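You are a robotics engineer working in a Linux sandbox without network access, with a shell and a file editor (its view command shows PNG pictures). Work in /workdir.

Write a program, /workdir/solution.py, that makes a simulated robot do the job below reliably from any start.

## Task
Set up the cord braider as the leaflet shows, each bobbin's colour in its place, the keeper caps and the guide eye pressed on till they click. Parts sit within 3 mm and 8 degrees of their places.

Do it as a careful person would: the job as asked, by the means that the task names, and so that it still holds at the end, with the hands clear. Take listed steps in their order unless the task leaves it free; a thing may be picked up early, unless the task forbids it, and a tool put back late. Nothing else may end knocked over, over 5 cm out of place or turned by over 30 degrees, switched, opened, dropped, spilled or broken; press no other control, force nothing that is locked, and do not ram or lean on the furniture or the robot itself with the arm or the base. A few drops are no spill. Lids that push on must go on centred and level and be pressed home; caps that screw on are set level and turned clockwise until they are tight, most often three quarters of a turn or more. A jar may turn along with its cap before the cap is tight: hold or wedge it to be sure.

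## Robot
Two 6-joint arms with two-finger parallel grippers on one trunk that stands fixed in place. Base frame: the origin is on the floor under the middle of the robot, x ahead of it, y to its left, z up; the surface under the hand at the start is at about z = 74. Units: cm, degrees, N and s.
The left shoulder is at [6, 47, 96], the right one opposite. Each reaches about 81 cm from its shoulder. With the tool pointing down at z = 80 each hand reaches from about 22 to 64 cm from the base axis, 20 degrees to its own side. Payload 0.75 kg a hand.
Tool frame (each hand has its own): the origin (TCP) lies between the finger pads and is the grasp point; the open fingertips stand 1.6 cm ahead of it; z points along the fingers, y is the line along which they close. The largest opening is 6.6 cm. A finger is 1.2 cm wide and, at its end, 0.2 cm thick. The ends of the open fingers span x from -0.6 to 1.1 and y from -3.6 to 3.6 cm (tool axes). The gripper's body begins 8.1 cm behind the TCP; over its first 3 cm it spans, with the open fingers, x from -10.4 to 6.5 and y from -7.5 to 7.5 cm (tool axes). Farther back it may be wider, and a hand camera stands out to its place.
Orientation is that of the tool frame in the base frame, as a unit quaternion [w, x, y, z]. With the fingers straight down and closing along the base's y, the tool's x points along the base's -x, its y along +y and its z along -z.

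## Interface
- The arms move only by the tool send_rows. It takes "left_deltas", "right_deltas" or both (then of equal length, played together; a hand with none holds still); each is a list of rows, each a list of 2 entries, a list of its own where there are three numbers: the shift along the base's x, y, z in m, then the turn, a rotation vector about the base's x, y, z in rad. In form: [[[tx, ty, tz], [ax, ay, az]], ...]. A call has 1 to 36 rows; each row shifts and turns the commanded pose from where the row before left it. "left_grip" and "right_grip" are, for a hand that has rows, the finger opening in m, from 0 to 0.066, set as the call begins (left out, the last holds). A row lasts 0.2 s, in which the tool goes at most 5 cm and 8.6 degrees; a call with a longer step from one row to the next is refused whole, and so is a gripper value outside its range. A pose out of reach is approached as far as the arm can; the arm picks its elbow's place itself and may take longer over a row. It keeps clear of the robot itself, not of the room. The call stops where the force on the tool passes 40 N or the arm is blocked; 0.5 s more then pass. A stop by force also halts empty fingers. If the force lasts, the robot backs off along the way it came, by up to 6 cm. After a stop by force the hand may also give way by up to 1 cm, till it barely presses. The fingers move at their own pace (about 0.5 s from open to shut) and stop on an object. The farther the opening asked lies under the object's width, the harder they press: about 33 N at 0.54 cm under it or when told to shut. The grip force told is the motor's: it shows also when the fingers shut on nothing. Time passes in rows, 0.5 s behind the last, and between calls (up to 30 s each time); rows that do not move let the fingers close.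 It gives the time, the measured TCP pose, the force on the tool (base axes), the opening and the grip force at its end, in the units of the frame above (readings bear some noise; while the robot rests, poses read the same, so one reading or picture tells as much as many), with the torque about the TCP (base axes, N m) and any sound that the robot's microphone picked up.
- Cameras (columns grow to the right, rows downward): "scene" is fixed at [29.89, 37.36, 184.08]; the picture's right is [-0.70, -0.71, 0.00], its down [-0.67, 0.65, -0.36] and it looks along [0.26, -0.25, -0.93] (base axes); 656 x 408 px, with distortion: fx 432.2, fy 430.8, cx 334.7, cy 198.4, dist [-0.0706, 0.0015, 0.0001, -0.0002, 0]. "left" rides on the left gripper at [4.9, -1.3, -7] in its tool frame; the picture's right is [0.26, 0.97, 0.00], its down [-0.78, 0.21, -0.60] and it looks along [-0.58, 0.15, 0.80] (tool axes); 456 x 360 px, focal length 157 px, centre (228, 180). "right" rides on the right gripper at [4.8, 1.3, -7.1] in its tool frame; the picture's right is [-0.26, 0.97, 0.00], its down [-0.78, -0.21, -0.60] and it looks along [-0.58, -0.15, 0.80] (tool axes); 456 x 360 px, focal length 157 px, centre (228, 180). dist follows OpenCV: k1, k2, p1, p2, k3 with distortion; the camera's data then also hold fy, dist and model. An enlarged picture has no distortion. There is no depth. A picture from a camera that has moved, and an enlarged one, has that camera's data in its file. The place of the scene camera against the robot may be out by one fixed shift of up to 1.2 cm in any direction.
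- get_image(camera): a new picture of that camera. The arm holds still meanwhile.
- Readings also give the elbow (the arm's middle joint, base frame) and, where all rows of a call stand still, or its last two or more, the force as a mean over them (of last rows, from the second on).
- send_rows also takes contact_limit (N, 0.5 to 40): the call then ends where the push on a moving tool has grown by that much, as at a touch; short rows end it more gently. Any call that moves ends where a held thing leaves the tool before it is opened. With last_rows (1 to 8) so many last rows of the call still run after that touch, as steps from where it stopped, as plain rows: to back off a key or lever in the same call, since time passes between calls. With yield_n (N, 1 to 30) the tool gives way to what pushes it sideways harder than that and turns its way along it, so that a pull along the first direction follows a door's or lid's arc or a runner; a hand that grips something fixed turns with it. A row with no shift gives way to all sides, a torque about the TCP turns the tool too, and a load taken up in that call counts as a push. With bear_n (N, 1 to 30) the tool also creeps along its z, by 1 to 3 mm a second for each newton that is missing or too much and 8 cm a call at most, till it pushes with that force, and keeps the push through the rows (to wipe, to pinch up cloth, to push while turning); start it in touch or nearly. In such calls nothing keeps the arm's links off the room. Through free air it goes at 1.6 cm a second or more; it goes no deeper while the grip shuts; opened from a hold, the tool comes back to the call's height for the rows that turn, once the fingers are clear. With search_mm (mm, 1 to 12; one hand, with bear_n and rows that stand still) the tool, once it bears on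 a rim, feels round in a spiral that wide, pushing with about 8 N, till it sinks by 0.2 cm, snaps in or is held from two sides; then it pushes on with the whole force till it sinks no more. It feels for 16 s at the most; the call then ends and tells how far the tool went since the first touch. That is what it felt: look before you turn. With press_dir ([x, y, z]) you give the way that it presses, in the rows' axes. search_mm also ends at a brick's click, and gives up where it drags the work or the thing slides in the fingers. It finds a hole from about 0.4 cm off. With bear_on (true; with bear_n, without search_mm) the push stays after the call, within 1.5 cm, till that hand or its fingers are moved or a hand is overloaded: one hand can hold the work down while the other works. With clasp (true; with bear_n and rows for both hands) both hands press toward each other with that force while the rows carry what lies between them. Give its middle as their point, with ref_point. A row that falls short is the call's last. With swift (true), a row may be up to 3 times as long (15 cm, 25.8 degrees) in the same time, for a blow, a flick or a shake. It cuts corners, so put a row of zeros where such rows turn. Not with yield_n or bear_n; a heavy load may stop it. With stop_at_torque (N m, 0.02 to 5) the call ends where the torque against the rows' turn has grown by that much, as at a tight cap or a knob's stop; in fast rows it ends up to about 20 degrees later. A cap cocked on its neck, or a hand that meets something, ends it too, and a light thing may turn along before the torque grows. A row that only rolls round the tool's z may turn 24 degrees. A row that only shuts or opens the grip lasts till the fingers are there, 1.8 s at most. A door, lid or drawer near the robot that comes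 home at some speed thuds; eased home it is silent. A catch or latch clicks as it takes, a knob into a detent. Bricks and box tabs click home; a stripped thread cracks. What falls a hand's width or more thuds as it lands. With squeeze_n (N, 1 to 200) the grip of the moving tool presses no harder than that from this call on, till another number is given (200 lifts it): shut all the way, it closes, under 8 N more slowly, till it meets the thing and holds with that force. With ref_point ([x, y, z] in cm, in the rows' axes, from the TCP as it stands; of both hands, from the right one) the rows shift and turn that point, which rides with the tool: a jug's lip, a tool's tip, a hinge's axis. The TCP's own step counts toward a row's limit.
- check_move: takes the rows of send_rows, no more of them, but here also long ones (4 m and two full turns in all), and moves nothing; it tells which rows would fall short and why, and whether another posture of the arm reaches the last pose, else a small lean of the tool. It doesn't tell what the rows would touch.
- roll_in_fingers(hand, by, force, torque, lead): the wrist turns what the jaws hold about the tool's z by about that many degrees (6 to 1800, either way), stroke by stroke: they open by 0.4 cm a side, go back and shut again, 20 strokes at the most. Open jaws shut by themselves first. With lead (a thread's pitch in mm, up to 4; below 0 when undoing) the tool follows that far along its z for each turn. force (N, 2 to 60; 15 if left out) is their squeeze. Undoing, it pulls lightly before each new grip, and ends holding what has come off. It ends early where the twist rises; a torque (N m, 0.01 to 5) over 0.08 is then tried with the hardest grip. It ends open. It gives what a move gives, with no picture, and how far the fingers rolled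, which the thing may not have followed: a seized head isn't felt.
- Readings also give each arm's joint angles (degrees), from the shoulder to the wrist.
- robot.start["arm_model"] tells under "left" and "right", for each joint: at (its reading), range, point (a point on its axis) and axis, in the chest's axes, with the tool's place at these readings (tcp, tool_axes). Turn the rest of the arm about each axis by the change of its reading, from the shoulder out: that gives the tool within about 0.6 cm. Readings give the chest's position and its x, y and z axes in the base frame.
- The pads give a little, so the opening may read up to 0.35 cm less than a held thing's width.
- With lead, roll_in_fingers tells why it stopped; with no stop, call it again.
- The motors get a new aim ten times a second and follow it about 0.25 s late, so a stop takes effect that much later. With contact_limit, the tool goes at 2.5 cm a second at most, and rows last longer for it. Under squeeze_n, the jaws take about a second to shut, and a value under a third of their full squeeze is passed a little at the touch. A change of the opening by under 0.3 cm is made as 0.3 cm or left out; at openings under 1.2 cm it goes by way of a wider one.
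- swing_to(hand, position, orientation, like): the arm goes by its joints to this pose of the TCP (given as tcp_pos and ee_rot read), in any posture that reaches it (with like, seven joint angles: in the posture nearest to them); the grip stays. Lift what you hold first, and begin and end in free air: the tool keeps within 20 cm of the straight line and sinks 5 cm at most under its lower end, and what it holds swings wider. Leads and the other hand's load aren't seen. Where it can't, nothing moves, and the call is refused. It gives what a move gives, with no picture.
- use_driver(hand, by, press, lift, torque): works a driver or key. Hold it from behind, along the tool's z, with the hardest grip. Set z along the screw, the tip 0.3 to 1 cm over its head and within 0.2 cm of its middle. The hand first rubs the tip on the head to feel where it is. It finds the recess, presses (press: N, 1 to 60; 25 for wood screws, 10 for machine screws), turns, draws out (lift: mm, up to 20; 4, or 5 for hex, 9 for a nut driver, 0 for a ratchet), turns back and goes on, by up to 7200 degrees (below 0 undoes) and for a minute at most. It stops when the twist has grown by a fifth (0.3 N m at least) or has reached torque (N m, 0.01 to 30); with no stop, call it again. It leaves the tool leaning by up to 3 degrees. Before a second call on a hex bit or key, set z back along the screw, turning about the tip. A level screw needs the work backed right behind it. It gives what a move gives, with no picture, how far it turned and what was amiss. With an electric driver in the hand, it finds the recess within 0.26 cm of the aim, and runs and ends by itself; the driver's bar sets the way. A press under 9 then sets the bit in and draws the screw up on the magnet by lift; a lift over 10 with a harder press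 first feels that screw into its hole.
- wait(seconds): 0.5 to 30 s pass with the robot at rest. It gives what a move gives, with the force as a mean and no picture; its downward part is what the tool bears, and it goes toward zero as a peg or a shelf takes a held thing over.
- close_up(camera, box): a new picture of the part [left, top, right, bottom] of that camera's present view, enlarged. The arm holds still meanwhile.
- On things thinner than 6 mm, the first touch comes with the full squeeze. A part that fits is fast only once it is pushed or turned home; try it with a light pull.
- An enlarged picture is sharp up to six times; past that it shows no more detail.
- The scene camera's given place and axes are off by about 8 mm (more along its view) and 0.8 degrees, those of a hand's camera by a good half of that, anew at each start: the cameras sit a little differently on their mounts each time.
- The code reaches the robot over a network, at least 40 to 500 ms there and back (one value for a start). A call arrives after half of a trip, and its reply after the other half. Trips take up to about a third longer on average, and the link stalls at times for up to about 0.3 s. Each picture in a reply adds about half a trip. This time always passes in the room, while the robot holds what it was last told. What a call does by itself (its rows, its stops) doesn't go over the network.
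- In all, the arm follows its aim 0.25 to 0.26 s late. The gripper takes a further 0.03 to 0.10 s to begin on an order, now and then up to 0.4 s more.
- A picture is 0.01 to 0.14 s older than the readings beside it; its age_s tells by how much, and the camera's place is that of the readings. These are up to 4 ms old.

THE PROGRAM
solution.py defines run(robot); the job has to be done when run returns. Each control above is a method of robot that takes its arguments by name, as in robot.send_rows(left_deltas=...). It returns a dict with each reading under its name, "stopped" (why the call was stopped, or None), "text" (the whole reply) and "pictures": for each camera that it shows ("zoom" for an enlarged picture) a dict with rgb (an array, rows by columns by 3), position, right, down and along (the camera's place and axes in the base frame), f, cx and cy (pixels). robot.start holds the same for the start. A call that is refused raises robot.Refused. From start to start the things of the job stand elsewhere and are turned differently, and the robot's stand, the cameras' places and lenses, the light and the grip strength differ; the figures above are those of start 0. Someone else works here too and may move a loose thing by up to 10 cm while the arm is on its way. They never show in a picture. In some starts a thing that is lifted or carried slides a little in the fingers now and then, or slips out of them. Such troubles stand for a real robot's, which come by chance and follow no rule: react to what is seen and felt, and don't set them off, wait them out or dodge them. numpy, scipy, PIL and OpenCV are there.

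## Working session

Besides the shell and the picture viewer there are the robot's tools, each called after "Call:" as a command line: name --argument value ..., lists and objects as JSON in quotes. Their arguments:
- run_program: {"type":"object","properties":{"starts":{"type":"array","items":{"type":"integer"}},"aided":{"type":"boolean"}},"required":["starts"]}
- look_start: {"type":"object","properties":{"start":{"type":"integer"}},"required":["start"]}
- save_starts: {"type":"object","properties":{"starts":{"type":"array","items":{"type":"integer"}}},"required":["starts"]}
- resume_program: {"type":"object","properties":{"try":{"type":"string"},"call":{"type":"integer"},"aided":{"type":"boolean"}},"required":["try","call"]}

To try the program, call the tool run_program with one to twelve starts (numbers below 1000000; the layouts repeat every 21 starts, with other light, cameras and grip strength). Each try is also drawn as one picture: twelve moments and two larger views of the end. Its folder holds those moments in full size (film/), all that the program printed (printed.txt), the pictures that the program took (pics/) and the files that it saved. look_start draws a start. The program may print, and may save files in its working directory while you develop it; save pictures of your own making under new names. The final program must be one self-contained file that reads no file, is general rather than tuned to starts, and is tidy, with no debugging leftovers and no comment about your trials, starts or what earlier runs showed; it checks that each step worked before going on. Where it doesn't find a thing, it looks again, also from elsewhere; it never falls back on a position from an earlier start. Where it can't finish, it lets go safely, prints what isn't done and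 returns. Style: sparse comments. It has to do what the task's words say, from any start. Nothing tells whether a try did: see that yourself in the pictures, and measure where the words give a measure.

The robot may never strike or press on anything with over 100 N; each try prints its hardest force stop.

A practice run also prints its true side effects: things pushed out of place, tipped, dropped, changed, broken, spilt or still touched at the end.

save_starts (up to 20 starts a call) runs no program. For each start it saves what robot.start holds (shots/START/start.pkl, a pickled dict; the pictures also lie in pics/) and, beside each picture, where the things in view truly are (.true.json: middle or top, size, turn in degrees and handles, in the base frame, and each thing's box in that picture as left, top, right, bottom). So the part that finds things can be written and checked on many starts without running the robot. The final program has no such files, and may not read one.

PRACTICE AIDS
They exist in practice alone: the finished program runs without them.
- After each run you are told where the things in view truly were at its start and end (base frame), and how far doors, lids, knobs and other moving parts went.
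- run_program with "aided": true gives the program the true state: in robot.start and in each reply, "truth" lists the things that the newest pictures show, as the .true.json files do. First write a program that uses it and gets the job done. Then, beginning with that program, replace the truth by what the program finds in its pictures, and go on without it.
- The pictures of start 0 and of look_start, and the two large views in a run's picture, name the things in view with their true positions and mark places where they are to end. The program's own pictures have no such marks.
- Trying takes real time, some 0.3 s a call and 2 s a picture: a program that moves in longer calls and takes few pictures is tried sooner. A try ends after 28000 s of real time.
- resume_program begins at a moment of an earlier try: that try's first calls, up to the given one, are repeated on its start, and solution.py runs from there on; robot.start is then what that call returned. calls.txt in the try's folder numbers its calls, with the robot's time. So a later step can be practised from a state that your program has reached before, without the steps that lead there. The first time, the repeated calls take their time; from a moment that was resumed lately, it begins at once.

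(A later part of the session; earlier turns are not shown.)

Call:
run_program --starts '[209,900,918,189,190,171,901,908,912,907]'

```text
start 209: the program crashed; ended at 262 s after 94 calls; force stops 0; side effects: none; picture: runs/032_start209/film.png
truly, at the start (base frame, cm): bobbin carrier middle [73.2, 42.1, 78.7], turned -56.0 degrees; red cord bobbin middle [34.2, -25.0, 76.6], turned -76.0 degrees; bobbin carrier middle [63.0, 10.7, 78.7], turned -16.0 degrees; gold cord bobbin middle [41.2, -38.3, 76.6], turned 82.0 degrees; bobbin carrier middle [39.0, 13.5, 78.7], turned -105.0 degrees; red cord bobbin middle [51.0, -36.6, 76.6], turned -154.0 degrees; bobbin carrier middle [32.3, 36.0, 78.7], turned -6.0 degrees; blue cord bobbin middle [33.9, -3.4, 76.6], turned 36.0 degrees; guide arch middle [55.6, 33.0, 81.4], turned -89.0 degrees; hand crank middle [61.0, -28.9, 78.5], turned -91.0 degrees; keeper cap middle [50.3, -50.6, 74.7], turned 164.0 degrees; keeper cap middle [46.4, -19.6, 74.7], turned -106.0 degrees; keeper cap middle [52.7, -22.4, 74.7], turned 117.0 degrees; keeper cap middle [61.0, -15.6, 74.7], turned 19.0 degrees; ceramic guide eye middle [56.8, -14.9, 74.9], turned -91.0 degrees; crank holder middle [61.0, -27.8, 75.8], turned -91.0 degrees
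truly, at the end (base frame, cm): bobbin carrier middle [73.2, 42.1, 78.7], turned -56.0 degrees; red cord bobbin middle [34.2, -25.0, 76.6], turned -76.0 degrees; bobbin carrier middle [63.0, 10.7, 78.7], turned -16.0 degrees; gold cord bobbin middle [41.2, -38.3, 76.6], turned 82.0 degrees; bobbin carrier middle [39.0, 13.5, 78.7], turned -105.0 degrees; red cord bobbin middle [51.0, -36.6, 76.6], turned -154.0 degrees; bobbin carrier middle [32.3, 36.0, 78.7], turned -6.0 degrees; blue cord bobbin middle [33.9, -3.4, 76.6], turned 36.0 degrees; guide arch middle [55.6, 33.0, 81.4], turned -89.0 degrees; hand crank middle [61.0, -28.9, 78.5], turned -91.0 degrees; keeper cap middle [50.3, -50.6, 74.7], turned 164.0 degrees; keeper cap middle [46.4, -19.6, 74.7], turned -106.0 degrees; keeper cap middle [52.7, -22.4, 74.7], turned 117.0 degrees; keeper cap middle [61.0, -15.6, 74.7], turned 19.0 degrees; ceramic guide eye middle [56.8, -14.9, 74.9], turned -91.0 degrees
Traceback (most recent call last):
  File "solution.py", line 2024, in run
    elif os.path.exists('/workdir/ex/mode.py'): exec(open('/workdir/ex/mode.py').read(), globals()); dev_run(robot)
                                                                                                     ~~~~~~~^^^^^^^
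  File "<string>", line 17, in dev_run
  File "solution.py", line 1946, in finish
    return self.assemble()
           ~~~~~~~~~~~~~^^
  File "solution.py", line 1927, in assemble
    checkpoint(self)  #D
    ~~~~~~~~~~^^^^^^
  File "solution.py", line 2003, in checkpoint
    with open('ck%d.pkl' % COUNT[0], 'wb') as f: P(f).dump(job)
                                                 ~~~~~~~~~^^^^^
AttributeError: Can't get local object 'dev_run.<locals>.J'

start 900: the program crashed; ended at 206 s after 75 calls; force stops 0; side effects: none; picture: runs/032_start900/film.png
truly, at the start (base frame, cm): bobbin carrier middle [31.5, 28.5, 78.7], turned -145.0 degrees; red cord bobbin middle [44.2, -44.3, 76.6], turned -86.0 degrees; bobbin carrier middle [30.2, 13.0, 78.7], turned -148.0 degrees; gold cord bobbin middle [32.9, -30.7, 76.6], turned 151.0 degrees; bobbin carrier middle [41.6, 36.1, 78.7], turned 70.0 degrees; red cord bobbin middle [38.3, -60.8, 76.6], turned 169.0 degrees; bobbin carrier middle [33.6, 5.2, 78.7], turned -102.0 degrees; blue cord bobbin middle [33.6, -14.3, 76.6], turned 152.0 degrees; guide arch middle [61.7, 20.5, 81.4], turned -116.0 degrees; hand crank middle [55.4, -44.2, 78.5], turned -117.0 degrees; keeper cap middle [59.6, -21.2, 74.7], turned 159.0 degrees; keeper cap middle [61.2, -30.3, 74.7], turned -164.0 degrees; keeper cap middle [44.1, -38.0, 74.7], turned 159.0 degrees; keeper cap middle [72.0, -34.3, 74.7], turned 118.0 degrees; ceramic guide eye middle [59.8, -45.0, 74.9], turned -7.0 degrees; carrier holder middle [45.2, 19.0, 75.1], turned -90.0 degrees
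truly, at the end (base frame, cm): bobbin carrier middle [31.5, 28.5, 78.7], turned -145.0 degrees; red cord bobbin middle [44.2, -44.3, 76.6], turned -86.0 degrees; bobbin carrier middle [30.2, 13.0, 78.7], turned -148.0 degrees; gold cord bobbin middle [32.9, -30.7, 76.6], turned 151.0 degrees; bobbin carrier middle [41.6, 36.1, 78.7], turned 70.0 degrees; red cord bobbin middle [38.3, -60.8, 76.6], turned 169.0 degrees; bobbin carrier middle [33.6, 5.2, 78.7], turned -102.0 degrees; blue cord bobbin middle [33.6, -14.3, 76.6], turned 152.0 degrees; guide arch middle [61.7, 20.5, 81.4], turned -116.0 degrees; hand crank middle [55.4, -44.2, 78.5], turned -117.0 degrees; keeper cap middle [59.6, -21.2, 74.7], turned 159.0 degrees; keeper cap middle [61.2, -30.3, 74.7], turned -164.0 degrees; keeper cap middle [44.1, -38.0, 74.7], turned 159.0 degrees; keeper cap middle [72.0, -34.3, 74.7], turned 118.0 degrees; ceramic guide eye middle [59.8, -45.0, 74.9], turned -7.0 degrees
Traceback (most recent call last):
  File "solution.py", line 2024, in run
    elif os.path.exists('/workdir/ex/mode.py'): exec(open('/workdir/ex/mode.py').read(), globals()); dev_run(robot)
                                                                                                     ~~~~~~~^^^^^^^
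  File "<string>", line 17, in dev_run
  File "solution.py", line 1946, in finish
    return self.assemble()
           ~~~~~~~~~~~~~^^
  File "solution.py", line 1927, in assemble
    checkpoint(self)  #D
    ~~~~~~~~~~^^^^^^
  File "solution.py", line 2003, in checkpoint
    with open('ck%d.pkl' % COUNT[0], 'wb') as f: P(f).dump(job)
                                                 ~~~~~~~~~^^^^^
AttributeError: Can't get local object 'dev_run.<locals>.J'

start 918: the program crashed; ended at 75 s after 33 calls; force stops 0; side effects: none; picture: runs/032_start918/film.png
truly, at the start (base frame, cm): bobbin carrier middle [62.9, 14.7, 78.7], turned 149.0 degrees; red cord bobbin middle [62.7, -9.8, 76.6], turned 74.0 degrees; bobbin carrier middle [71.6, 39.8, 78.7], turned -168.0 degrees; gold cord bobbin middle [32.8, -41.6, 76.6], turned -91.0 degrees; bobbin carrier middle [33.5, 26.9, 78.7], turned -55.0 degrees; red cord bobbin middle [37.0, 0.9, 76.6], turned 83.0 degrees; bobbin carrier middle [40.8, 47.1, 78.7], turned -95.0 degrees; blue cord bobbin middle [50.4, -20.0, 76.6], turned 155.0 degrees; guide arch middle [58.9, 36.9, 81.4], turned -87.0 degrees; hand crank middle [63.0, -23.9, 78.5], turned -89.0 degrees; keeper cap middle [51.2, -28.7, 74.7], turned -111.0 degrees; keeper cap middle [45.2, -31.9, 74.7], turned 60.0 degrees; keeper cap middle [39.7, -24.2, 74.7], turned 78.0 degrees; keeper cap middle [46.2, -44.2, 74.7], turned -117.0 degrees; ceramic guide eye middle [42.3, -17.3, 74.9], turned -159.0 degrees; crank holder middle [63.0, -22.8, 75.8], turned -89.0 degrees
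truly, at the end (base frame, cm): bobbin carrier middle [62.9, 14.7, 78.7], turned 149.0 degrees; red cord bobbin middle [62.7, -9.8, 76.6], turned 74.0 degrees; bobbin carrier middle [71.6, 39.8, 78.7], turned -168.0 degrees; gold cord bobbin middle [32.8, -41.6, 76.6], turned -91.0 degrees; bobbin carrier middle [33.5, 26.9, 78.7], turned -55.0 degrees; red cord bobbin middle [37.0, 0.9, 76.6], turned 83.0 degrees; bobbin carrier middle [40.8, 47.1, 78.7], turned -95.0 degrees; blue cord bobbin middle [50.4, -20.0, 76.6], turned 155.0 degrees; guide arch middle [58.9, 36.9, 81.4], turned -87.0 degrees; hand crank middle [63.0, -23.9, 78.5], turned -89.0 degrees; keeper cap middle [51.2, -28.7, 74.7], turned -111.0 degrees; keeper cap middle [45.2, -31.9, 74.7], turned 60.0 degrees; keeper cap middle [39.7, -24.2, 74.7], turned 78.0 degrees; keeper cap middle [46.2, -44.2, 74.7], turned -117.0 degrees; ceramic guide eye middle [42.3, -17.3, 74.9], turned -159.0 degrees
Traceback (most recent call last):
  File "solution.py", line 2024, in run
    elif os.path.exists('/workdir/ex/mode.py'): exec(open('/workdir/ex/mode.py').read(), globals()); dev_run(robot)
                                                                                                     ~~~~~~~^^^^^^^
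  File "<string>", line 17, in dev_run
  File "solution.py", line 1946, in finish
    return self.assemble()
           ~~~~~~~~~~~~~^^
  File "solution.py", line 1927, in assemble
    checkpoint(self)  #D
    ~~~~~~~~~~^^^^^^
  File "solution.py", line 2003, in checkpoint
    with open('ck%d.pkl' % COUNT[0], 'wb') as f: P(f).dump(job)
                                                 ~~~~~~~~~^^^^^
AttributeError: Can't get local object 'dev_run.<locals>.J'

start 189: the program crashed; ended at 299 s after 84 calls; force stops 0; side effects: none; picture: runs/032_start189/film.png
truly, at the start (base frame, cm): bobbin carrier middle [35.1, 13.9, 78.7], turned -79.0 degrees; red cord bobbin middle [49.1, -26.9, 76.6], turned 27.0 degrees; bobbin carrier middle [36.2, 28.6, 75.2], turned 150.0 degrees; gold cord bobbin middle [53.5, -36.1, 76.6], turned 138.0 degrees; bobbin carrier middle [63.7, 27.2, 78.7], turned 129.0 degrees; red cord bobbin middle [35.4, -31.9, 76.6], turned 72.0 degrees; bobbin carrier middle [56.3, 30.8, 78.7], turned -124.0 degrees; blue cord bobbin middle [54.9, -8.3, 76.6], turned -37.0 degrees; guide arch middle [65.6, 48.3, 81.4], turned -105.0 degrees; hand crank middle [65.7, -17.0, 78.5], turned -92.0 degrees; keeper cap middle [38.9, -17.5, 74.7], turned -159.0 degrees; keeper cap middle [59.0, -26.9, 74.7], turned 148.0 degrees; keeper cap middle [45.0, -16.9, 74.7], turned -137.0 degrees; keeper cap middle [34.6, -15.3, 74.7], turned -28.0 degrees; ceramic guide eye middle [52.4, -17.6, 74.9], turned 32.0 degrees; carrier holder middle [38.5, 42.1, 75.1], turned -78.0 degrees
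truly, at the end (base frame, cm): bobbin carrier middle [35.1, 13.9, 78.7], turned -79.0 degrees; red cord bobbin middle [49.1, -26.9, 76.6], turned 27.0 degrees; bobbin carrier middle [36.2, 28.6, 75.2], turned 150.0 degrees; gold cord bobbin middle [53.5, -36.1, 76.6], turned 138.0 degrees; bobbin carrier middle [63.7, 27.2, 78.7], turned 129.0 degrees; red cord bobbin middle [35.4, -31.9, 76.6], turned 72.0 degrees; bobbin carrier middle [56.3, 30.8, 78.7], turned -124.0 degrees; blue cord bobbin middle [54.9, -8.3, 76.6], turned -37.0 degrees; guide arch middle [65.6, 48.3, 81.4], turned -105.0 degrees; hand crank middle [65.7, -17.0, 78.5], turned -92.0 degrees; keeper cap middle [38.9, -17.5, 74.7], turned -159.0 degrees; keeper cap middle [59.0, -26.9, 74.7], turned 148.0 degrees; keeper cap middle [45.0, -16.9, 74.7], turned -137.0 degrees; keeper cap middle [34.6, -15.3, 74.7], turned -28.0 degrees; ceramic guide eye middle [52.4, -17.6, 74.9], turned 32.0 degrees; carrier holder middle [38.5, 42.1, 75.1], turned -78.0 degrees
Traceback (most recent call last):
  File "solution.py", line 2024, in run
    elif os.path.exists('/workdir/ex/mode.py'): exec(open('/workdir/ex/mode.py').read(), globals()); dev_run(robot)
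                                                                                                     ~~~~~~~^^^^^^^
  File "<string>", line 17, in dev_run
  File "solution.py", line 1946, in finish
    return self.assemble()
           ~~~~~~~~~~~~~^^
  File "solution.py", line 1927, in assemble
    checkpoint(self)  #D
    ~~~~~~~~~~^^^^^^
  File "solution.py", line 2003, in checkpoint
    with open('ck%d.pkl' % COUNT[0], 'wb') as f: P(f).dump(job)
                                                 ~~~~~~~~~^^^^^
AttributeError: Can't get local object 'dev_run.<locals>.J'

start 190: the program crashed; ended at 87 s after 33 calls; force stops 0; side effects: none; picture: runs/032_start190/film.png
truly, at the start (base frame, cm): bobbin carrier middle [28.1, 22.8, 78.7], turned 159.0 degrees; red cord bobbin middle [38.2, -11.1, 76.6], turned 151.0 degrees; bobbin carrier middle [43.0, 7.2, 78.7], turned -18.0 degrees; gold cord bobbin middle [35.2, 2.7, 76.6], turned -8.0 degrees; bobbin carrier middle [55.3, 23.0, 78.7], turned 68.0 degrees; red cord bobbin middle [46.0, -20.2, 76.6], turned 108.0 degrees; bobbin carrier middle [37.8, 35.1, 78.7], turned 128.0 degrees; blue cord bobbin middle [44.6, -38.2, 76.6], turned -21.0 degrees; guide arch middle [66.6, 32.1, 81.4], turned -74.0 degrees; hand crank middle [58.4, -26.8, 78.5], turned -69.0 degrees; keeper cap middle [58.9, -47.8, 74.7], turned 47.0 degrees; keeper cap middle [28.5, -25.5, 74.7], turned 55.0 degrees; keeper cap middle [39.2, -31.9, 74.7], turned -165.0 degrees; keeper cap middle [66.0, -23.1, 74.7], turned -91.0 degrees; ceramic guide eye middle [64.5, -10.0, 74.9], turned -73.0 degrees; carrier holder middle [50.2, 34.0, 75.1], turned -90.0 degrees
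truly, at the end (base frame, cm): bobbin carrier middle [28.1, 22.8, 78.7], turned 159.0 degrees; red cord bobbin middle [38.2, -11.1, 76.6], turned 151.0 degrees; bobbin carrier middle [43.0, 7.2, 78.7], turned -18.0 degrees; gold cord bobbin middle [35.2, 2.7, 76.6], turned -8.0 degrees; bobbin carrier middle [55.3, 23.0, 78.7], turned 68.0 degrees; red cord bobbin middle [46.0, -20.2, 76.6], turned 108.0 degrees; bobbin carrier middle [37.8, 35.1, 78.7], turned 128.0 degrees; blue cord bobbin middle [44.6, -38.2, 76.6], turned -21.0 degrees; guide arch middle [66.6, 32.1, 81.4], turned -74.0 degrees; hand crank middle [58.4, -26.8, 78.5], turned -69.0 degrees; keeper cap middle [58.9, -47.8, 74.7], turned 47.0 degrees; keeper cap middle [28.5, -25.5, 74.7], turned 55.0 degrees; keeper cap middle [39.2, -31.9, 74.7], turned -165.0 degrees; keeper cap middle [66.0, -23.1, 74.7], turned -91.0 degrees; ceramic guide eye middle [64.5, -10.0, 74.9], turned -73.0 degrees
Traceback (most recent call last):
  File "solution.py", line 2024, in run
    elif os.path.exists('/workdir/ex/mode.py'): exec(open('/workdir/ex/mode.py').read(), globals()); dev_run(robot)
                                                                                                     ~~~~~~~^^^^^^^
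  File "<string>", line 17, in dev_run
  File "solution.py", line 1946, in finish
    return self.assemble()
           ~~~~~~~~~~~~~^^
  File "solution.py", line 1927, in assemble
    checkpoint(self)  #D
    ~~~~~~~~~~^^^^^^
  File "solution.py", line 2003, in checkpoint
    with open('ck%d.pkl' % COUNT[0], 'wb') as f: P(f).dump(job)
                                                 ~~~~~~~~~^^^^^
AttributeError: Can't get local object 'dev_run.<locals>.J'

start 171: the program crashed; ended at 290 s after 92 calls; force stops 0; side effects: none; picture: runs/032_start171/film.png
truly, at the start (base frame, cm): bobbin carrier middle [64.2, 16.6, 78.7], turned -153.0 degrees; red cord bobbin middle [22.1, -24.9, 76.6], turned 52.0 degrees; bobbin carrier middle [29.1, 40.8, 78.7], turned 100.0 degrees; gold cord bobbin middle [67.9, -38.5, 76.6], turned -144.0 degrees; bobbin carrier middle [68.5, 25.4, 78.7], turned -52.0 degrees; red cord bobbin middle [39.7, -46.5, 76.6], turned -3.0 degrees; bobbin carrier middle [46.2, 18.3, 78.7], turned -89.0 degrees; blue cord bobbin middle [27.4, -14.3, 76.6], turned 130.0 degrees; guide arch middle [58.5, 31.8, 81.4], turned -92.0 degrees; hand crank middle [55.2, -35.2, 78.5], turned -97.0 degrees; keeper cap middle [61.6, 2.1, 74.7], turned 94.0 degrees; keeper cap middle [45.6, -20.3, 74.7], turned 22.0 degrees; keeper cap middle [44.1, -25.4, 74.7], turned -4.0 degrees; keeper cap middle [65.0, -10.9, 74.7], turned 46.0 degrees; ceramic guide eye middle [32.2, -1.9, 74.9], turned -27.0 degrees; carrier holder middle [45.2, 29.0, 75.1], turned -90.0 degrees
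truly, at the end (base frame, cm): bobbin carrier middle [64.2, 16.6, 78.7], turned -153.0 degrees; red cord bobbin middle [22.1, -24.9, 76.6], turned 52.0 degrees; bobbin carrier middle [29.1, 40.8, 78.7], turned 100.0 degrees; gold cord bobbin middle [67.9, -38.5, 76.6], turned -144.0 degrees; bobbin carrier middle [68.5, 25.4, 78.7], turned -52.0 degrees; red cord bobbin middle [39.7, -46.5, 76.6], turned -3.0 degrees; bobbin carrier middle [46.2, 18.3, 78.7], turned -89.0 degrees; blue cord bobbin middle [27.4, -14.3, 76.6], turned 130.0 degrees; guide arch middle [58.5, 31.8, 81.4], turned -92.0 degrees; hand crank middle [55.2, -35.2, 78.5], turned -97.0 degrees; keeper cap middle [61.6, 2.1, 74.7], turned 94.0 degrees; keeper cap middle [45.6, -20.3, 74.7], turned 22.0 degrees; keeper cap middle [44.1, -25.4, 74.7], turned -4.0 degrees; keeper cap middle [65.0, -10.9, 74.7], turned 46.0 degrees; ceramic guide eye middle [32.2, -1.9, 74.9], turned -27.0 degrees
Traceback (most recent call last):
  File "solution.py", line 2024, in run
    elif os.path.exists('/workdir/ex/mode.py'): exec(open('/workdir/ex/mode.py').read(), globals()); dev_run(robot)
                                                                                                     ~~~~~~~^^^^^^^
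  File "<string>", line 17, in dev_run
  File "solution.py", line 1946, in finish
    return self.assemble()
           ~~~~~~~~~~~~~^^
  File "solution.py", line 1927, in assemble
    checkpoint(self)  #D
    ~~~~~~~~~~^^^^^^
  File "solution.py", line 2003, in checkpoint
    with open('ck%d.pkl' % COUNT[0], 'wb') as f: P(f).dump(job)
                                                 ~~~~~~~~~^^^^^
AttributeError: Can't get local object 'dev_run.<locals>.J'

start 901: the program crashed; ended at 87 s after 32 calls; force stops 0; side effects: none; picture: runs/032_start901/film.png
truly, at the start (base frame, cm): bobbin carrier middle [57.6, 17.2, 78.7], turned 172.0 degrees; red cord bobbin middle [43.0, -40.2, 76.6], turned 43.0 degrees; bobbin carrier middle [45.9, 19.5, 78.7], turned 24.0 degrees; gold cord bobbin middle [33.6, -6.7, 76.6], turned -156.0 degrees; bobbin carrier middle [64.4, 26.2, 78.7], turned -158.0 degrees; red cord bobbin middle [47.4, -28.2, 76.6], turned 155.0 degrees; bobbin carrier middle [27.6, 4.8, 78.7], turned 178.0 degrees; blue cord bobbin middle [65.8, -18.9, 76.6], turned -54.0 degrees; guide arch middle [56.2, 34.1, 81.4], turned -92.0 degrees; hand crank middle [63.5, -35.1, 78.5], turned -57.0 degrees; keeper cap middle [46.2, -53.0, 74.7], turned -68.0 degrees; keeper cap middle [34.4, -32.8, 74.7], turned -5.0 degrees; keeper cap middle [67.6, -31.1, 74.7], turned 64.0 degrees; keeper cap middle [27.3, -36.8, 74.7], turned 107.0 degrees; ceramic guide eye middle [65.5, -29.6, 74.9], turned 71.0 degrees; carrier holder middle [45.2, 29.0, 75.1], turned -90.0 degrees
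truly, at the end (base frame, cm): bobbin carrier middle [57.6, 17.2, 78.7], turned 172.0 degrees; red cord bobbin middle [43.0, -40.2, 76.6], turned 43.0 degrees; bobbin carrier middle [45.9, 19.5, 78.7], turned 24.0 degrees; gold cord bobbin middle [33.6, -6.7, 76.6], turned -156.0 degrees; bobbin carrier middle [64.4, 26.2, 78.7], turned -158.0 degrees; red cord bobbin middle [47.4, -28.2, 76.6], turned 155.0 degrees; bobbin carrier middle [27.6, 4.8, 78.7], turned 178.0 degrees; blue cord bobbin middle [65.8, -18.9, 76.6], turned -54.0 degrees; guide arch middle [56.2, 34.1, 81.4], turned -92.0 degrees; hand crank middle [63.5, -35.1, 78.5], turned -57.0 degrees; keeper cap middle [46.2, -53.0, 74.7], turned -68.0 degrees; keeper cap middle [34.4, -32.8, 74.7], turned -5.0 degrees; keeper cap middle [67.6, -31.1, 74.7], turned 64.0 degrees; keeper cap middle [27.3, -36.8, 74.7], turned 107.0 degrees; ceramic guide eye middle [65.5, -29.6, 74.9], turned 71.0 degrees
Traceback (most recent call last):
  File "solution.py", line 2024, in run
    elif os.path.exists('/workdir/ex/mode.py'): exec(open('/workdir/ex/mode.py').read(), globals()); dev_run(robot)
                                                                                                     ~~~~~~~^^^^^^^
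  File "<string>", line 17, in dev_run
  File "solution.py", line 1946, in finish
    return self.assemble()
           ~~~~~~~~~~~~~^^
  File "solution.py", line 1927, in assemble
    checkpoint(self)  #D
    ~~~~~~~~~~^^^^^^
  File "solution.py", line 2003, in checkpoint
    with open('ck%d.pkl' % COUNT[0], 'wb') as f: P(f).dump(job)
                                                 ~~~~~~~~~^^^^^
AttributeError: Can't get local object 'dev_run.<locals>.J'

start 908: the program crashed; ended at 99 s after 31 calls; force stops 0; side effects: none; picture: runs/032_start908/film.png
truly, at the start (base frame, cm): bobbin carrier middle [35.7, 11.7, 78.7], turned -39.0 degrees; red cord bobbin middle [39.1, -17.0, 76.6], turned 92.0 degrees; bobbin carrier middle [62.2, 17.9, 78.7], turned 103.0 degrees; gold cord bobbin middle [44.3, -23.9, 76.6], turned -87.0 degrees; bobbin carrier middle [30.8, 26.3, 78.7], turned 167.0 degrees; red cord bobbin middle [31.2, -8.1, 76.6], turned -151.0 degrees; bobbin carrier middle [27.7, 38.2, 78.7], turned -111.0 degrees; blue cord bobbin middle [64.3, 5.4, 76.6], turned -118.0 degrees; guide arch middle [62.1, 37.1, 81.4], turned -93.0 degrees; hand crank middle [63.4, -8.6, 78.5], turned -99.0 degrees; keeper cap middle [28.8, 0.3, 74.7], turned -166.0 degrees; keeper cap middle [38.4, -25.9, 74.7], turned 15.0 degrees; keeper cap middle [47.7, -40.0, 74.7], turned -73.0 degrees; keeper cap middle [56.9, -20.4, 74.7], turned 2.0 degrees; ceramic guide eye middle [62.7, -22.2, 74.9], turned -20.0 degrees; carrier holder middle [45.2, 39.0, 75.1], turned -90.0 degrees
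truly, at the end (base frame, cm): bobbin carrier middle [35.7, 11.7, 78.7], turned -39.0 degrees; red cord bobbin middle [39.1, -17.0, 76.6], turned 92.0 degrees; bobbin carrier middle [62.2, 17.9, 78.7], turned 103.0 degrees; gold cord bobbin middle [44.3, -23.9, 76.6], turned -87.0 degrees; bobbin carrier middle [30.8, 26.3, 78.7], turned 167.0 degrees; red cord bobbin middle [31.2, -8.1, 76.6], turned -151.0 degrees; bobbin carrier middle [27.7, 38.2, 78.7], turned -111.0 degrees; blue cord bobbin middle [64.3, 5.4, 76.6], turned -118.0 degrees; guide arch middle [62.1, 37.1, 81.4], turned -93.0 degrees; hand crank middle [63.4, -8.6, 78.5], turned -99.0 degrees; keeper cap middle [28.8, 0.3, 74.7], turned -166.0 degrees; keeper cap middle [38.4, -25.9, 74.7], turned 15.0 degrees; keeper cap middle [47.7, -40.0, 74.7], turned -73.0 degrees; keeper cap middle [56.9, -20.4, 74.7], turned 2.0 degrees; ceramic guide eye middle [62.7, -22.2, 74.9], turned -20.0 degrees; carrier holder middle [45.2, 39.0, 75.1], turned -90.0 degrees
Traceback (most recent call last):
  File "solution.py", line 2024, in run
    elif os.path.exists('/workdir/ex/mode.py'): exec(open('/workdir/ex/mode.py').read(), globals()); dev_run(robot)
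                                                                                                     ~~~~~~~^^^^^^^
  File "<string>", line 17, in dev_run
  File "solution.py", line 1946, in finish
    return self.assemble()
           ~~~~~~~~~~~~~^^
  File "solution.py", line 1927, in assemble
    checkpoint(self)  #D
    ~~~~~~~~~~^^^^^^
  File "solution.py", line 2003, in checkpoint
    with open('ck%d.pkl' % COUNT[0], 'wb') as f: P(f).dump(job)
                                                 ~~~~~~~~~^^^^^
AttributeError: Can't get local object 'dev_run.<locals>.J'

start 912: the program crashed; ended at 95 s after 40 calls; force stops 0; side effects: none; picture: runs/032_start912/film.png
truly, at the start (base frame, cm): bobbin carrier middle [25.8, 46.0, 78.7], turned 70.0 degrees; red cord bobbin middle [40.4, -39.5, 76.6], turned -92.0 degrees; bobbin carrier middle [26.8, 21.1, 78.7], turned -159.0 degrees; gold cord bobbin middle [60.5, 14.4, 76.6], turned -48.0 degrees; bobbin carrier middle [47.5, 50.3, 75.2], turned -11.0 degrees; red cord bobbin middle [31.8, 5.5, 76.6], turned 97.0 degrees; bobbin carrier middle [34.3, 15.9, 78.7], turned -49.0 degrees; blue cord bobbin middle [33.4, -8.3, 76.6], turned 13.0 degrees; guide arch middle [58.5, 36.1, 81.4], turned -103.0 degrees; hand crank middle [58.1, -20.0, 78.5], turned -103.0 degrees; keeper cap middle [38.5, -34.0, 74.7], turned 117.0 degrees; keeper cap middle [61.0, -32.7, 74.7], turned -121.0 degrees; keeper cap middle [30.6, -17.0, 74.7], turned 32.0 degrees; keeper cap middle [47.7, -36.0, 74.7], turned -107.0 degrees; ceramic guide eye middle [52.4, -2.5, 75.9], turned 62.0 degrees; crank holder middle [58.3, -18.9, 75.8], turned -103.0 degrees
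truly, at the end (base frame, cm): bobbin carrier middle [25.8, 46.0, 78.7], turned 70.0 degrees; red cord bobbin middle [40.4, -39.5, 76.6], turned -92.0 degrees; bobbin carrier middle [26.8, 21.1, 78.7], turned -159.0 degrees; gold cord bobbin middle [60.5, 14.4, 76.6], turned -48.0 degrees; bobbin carrier middle [47.5, 50.3, 75.2], turned -11.0 degrees; red cord bobbin middle [31.8, 5.5, 76.6], turned 97.0 degrees; bobbin carrier middle [34.3, 15.9, 78.7], turned -49.0 degrees; blue cord bobbin middle [33.4, -8.3, 76.6], turned 13.0 degrees; guide arch middle [58.5, 36.1, 81.4], turned -103.0 degrees; hand crank middle [58.1, -20.0, 78.5], turned -103.0 degrees; keeper cap middle [38.5, -34.0, 74.7], turned 117.0 degrees; keeper cap middle [61.0, -32.7, 74.7], turned -121.0 degrees; keeper cap middle [30.6, -17.0, 74.7], turned 32.0 degrees; keeper cap middle [47.7, -36.0, 74.7], turned -107.0 degrees; ceramic guide eye middle [52.4, -2.5, 75.9], turned 62.0 degrees; carrier holder middle [43.4, 37.6, 75.1], turned -94.0 degrees
Traceback (most recent call last):
  File "solution.py", line 2024, in run
    elif os.path.exists('/workdir/ex/mode.py'): exec(open('/workdir/ex/mode.py').read(), globals()); dev_run(robot)
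                                                                                                     ~~~~~~~^^^^^^^
  File "<string>", line 17, in dev_run
  File "solution.py", line 1946, in finish
    return self.assemble()
           ~~~~~~~~~~~~~^^
  File "solution.py", line 1927, in assemble
    checkpoint(self)  #D
    ~~~~~~~~~~^^^^^^
  File "solution.py", line 2003, in checkpoint
    with open('ck%d.pkl' % COUNT[0], 'wb') as f: P(f).dump(job)
                                                 ~~~~~~~~~^^^^^
AttributeError: Can't get local object 'dev_run.<locals>.J'

start 907: the program crashed; ended at 75 s after 34 calls; force stops 0; side effects: none; picture: runs/032_start907/film.png
truly, at the start (base frame, cm): bobbin carrier middle [36.5, 42.0, 78.7], turned 105.0 degrees; red cord bobbin middle [63.7, -42.1, 76.6], turned 27.0 degrees; bobbin carrier middle [67.1, 35.4, 78.7], turned 65.0 degrees; gold cord bobbin middle [63.9, -24.7, 76.6], turned -148.0 degrees; bobbin carrier middle [24.8, 7.6, 78.7], turned -138.0 degrees; red cord bobbin middle [72.7, -28.1, 76.6], turned -33.0 degrees; bobbin carrier middle [32.1, 4.3, 78.7], turned -129.0 degrees; blue cord bobbin middle [33.5, -14.6, 76.6], turned 167.0 degrees; guide arch middle [56.9, 27.8, 81.4], turned -93.0 degrees; hand crank middle [52.6, -31.1, 78.5], turned -100.0 degrees; keeper cap middle [41.8, -37.9, 74.7], turned -87.0 degrees; keeper cap middle [38.6, -25.0, 74.7], turned -1.0 degrees; keeper cap middle [39.0, -20.6, 74.7], turned 136.0 degrees; keeper cap middle [41.6, -48.6, 74.7], turned 92.0 degrees; ceramic guide eye middle [43.5, -11.0, 75.9], turned 150.0 degrees; crank holder middle [52.8, -30.0, 75.8], turned -100.0 degrees
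truly, at the end (base frame, cm): bobbin carrier middle [36.5, 42.0, 78.7], turned 105.0 degrees; red cord bobbin middle [63.7, -42.1, 76.6], turned 27.0 degrees; bobbin carrier middle [67.1, 35.4, 78.7], turned 65.0 degrees; gold cord bobbin middle [63.9, -24.7, 76.6], turned -148.0 degrees; bobbin carrier middle [24.8, 7.6, 78.7], turned -138.0 degrees; red cord bobbin middle [72.7, -28.1, 76.6], turned -33.0 degrees; bobbin carrier middle [32.1, 4.3, 78.7], turned -129.0 degrees; blue cord bobbin middle [33.5, -14.6, 76.6], turned 167.0 degrees; guide arch middle [56.9, 27.8, 81.4], turned -93.0 degrees; hand crank middle [52.6, -31.1, 78.5], turned -100.0 degrees; keeper cap middle [41.8, -37.9, 74.7], turned -87.0 degrees; keeper cap middle [38.6, -25.0, 74.7], turned -1.0 degrees; keeper cap middle [39.0, -20.6, 74.7], turned 136.0 degrees; keeper cap middle [41.6, -48.6, 74.7], turned 92.0 degrees; ceramic guide eye middle [43.5, -11.0, 75.9], turned 150.0 degrees
Traceback (most recent call last):
  File "solution.py", line 2024, in run
    elif os.path.exists('/workdir/ex/mode.py'): exec(open('/workdir/ex/mode.py').read(), globals()); dev_run(robot)
                                                                                                     ~~~~~~~^^^^^^^
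  File "<string>", line 17, in dev_run
  File "solution.py", line 1946, in finish
    return self.assemble()
           ~~~~~~~~~~~~~^^
  File "solution.py", line 1927, in assemble
    checkpoint(self)  #D
    ~~~~~~~~~~^^^^^^
  File "solution.py", line 2003, in checkpoint
    with open('ck%d.pkl' % COUNT[0], 'wb') as f: P(f).dump(job)
                                                 ~~~~~~~~~^^^^^
AttributeError: Can't get local object 'dev_run.<locals>.J'
```

```bash
cd /workdir; for s in 209 900 918 189 190 171 901 908 912 907; do echo "== $s"; grep "LOOK\|TROUBLE" runs/032_start$s/notes.txt | sed 's/np.float64//g; s/array//g' | cut -c1-200; done
```

```text
== 209
LOOK 0 missing ['carrier holder', 'crank holder', 'red bobbin', 'crank', 'carrier'] tipped [] t 9.6
LOOK 1 missing ['carrier holder', 'crank holder', 'red bobbin', 'crank', 'carrier'] tipped [] t 102.6
LOOK 2 missing ['crank holder', 'red bobbin', 'crank', 'carrier'] tipped [] t 144.7
LOOK 3 missing ['crank holder', 'red bobbin', 'crank', 'carrier'] tipped [] t 175.3
LOOK 4 missing ['carrier'] tipped [] t 188.9
LOOK 5 missing ['carrier'] tipped [] t 202.3
LOOK 6 missing ['carrier'] tipped [] t 228.9
LOOK 7 missing ['carrier'] tipped [] t 257.3
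== 900
LOOK 0 missing ['guide arch', 'carrier'] tipped [] t 10.2
LOOK 1 missing ['carrier'] tipped [] t 103.0
LOOK 2 missing ['carrier'] tipped [] t 147.7
LOOK 3 missing ['carrier'] tipped [] t 160.6
LOOK 4 missing ['carrier'] tipped [] t 188.2
LOOK 5 missing [] tipped [] t 198.7
== 918
LOOK 0 missing [] tipped [] t 8.9
== 189
LOOK 0 missing ['carrier'] tipped [('guide eye', ([45.91,  7.33, 79.75]), (-0.12))] t 8.8
LOOK 1 missing ['carrier', 'guide eye'] tipped [] t 93.5
LOOK 2 missing ['carrier', 'guide eye'] tipped [] t 137.3
LOOK 3 missing ['carrier', 'guide eye'] tipped [] t 178.7
LOOK 4 missing ['carrier', 'guide eye'] tipped [] t 209.3
LOOK 5 missing ['carrier', 'guide eye'] tipped [] t 234.2
LOOK 6 missing ['carrier', 'guide eye'] tipped [] t 244.9
LOOK 7 missing ['guide eye'] tipped [('carrier', ([34.61, 32.66, 75.97]), (-0.19))] t 281.0
LOOK 8 missing [] tipped [('carrier', ([34.61, 32.66, 75.97]), (-0.19))] t 292.8
== 190
LOOK 0 missing [] tipped [] t 9.0
== 171
LOOK 0 missing ['keeper cap', 'guide arch', 'carrier'] tipped [('carrier', ([36.03, -7.33, 78.8 ]), (0.6))] t 12.0
LOOK 1 missing ['keeper cap', 'guide arch', 'carrier'] tipped [] t 109.5
LOOK 2 missing ['guide arch', 'carrier'] tipped [] t 145.0
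LOOK 3 missing ['guide arch', 'carrier'] tipped [] t 182.9
LOOK 4 missing ['guide arch', 'carrier'] tipped [] t 195.1
LOOK 5 missing ['carrier'] tipped [] t 211.3
LOOK 6 missing ['carrier'] tipped [] t 250.0
LOOK 7 missing [] tipped [] t 284.0
== 901
LOOK 0 missing [] tipped [] t 10.7
== 908
LOOK 0 missing [] tipped [] t 10.5
== 912
LOOK 0 missing [] tipped [('carrier', ([46.18, 45.18, 75.96]), (-0.18))] t 10.3
LOOK 1 missing [] tipped [('carrier', ([46.16, 45.04, 75.92]), (-0.18))] t 86.7
== 907
LOOK 0 missing [] tipped [] t 9.0
```

```bash
cd /workdir; python - <<'E'
import cv2,numpy as np
ims=[cv2.imread('runs/032_start%d/look%d.jpg'%(s,n)) for s,n in ((189,0),(209,0))]
print([i.shape for i in ims])
ims=[cv2.resize(i,None,fx=0.55,fy=0.55,interpolation=cv2.INTER_AREA) for i in ims]
cv2.imwrite('pics/m.png',np.vstack(ims))
E
```

```text
[(1344, 2164, 3), (1344, 2164, 3)]
```

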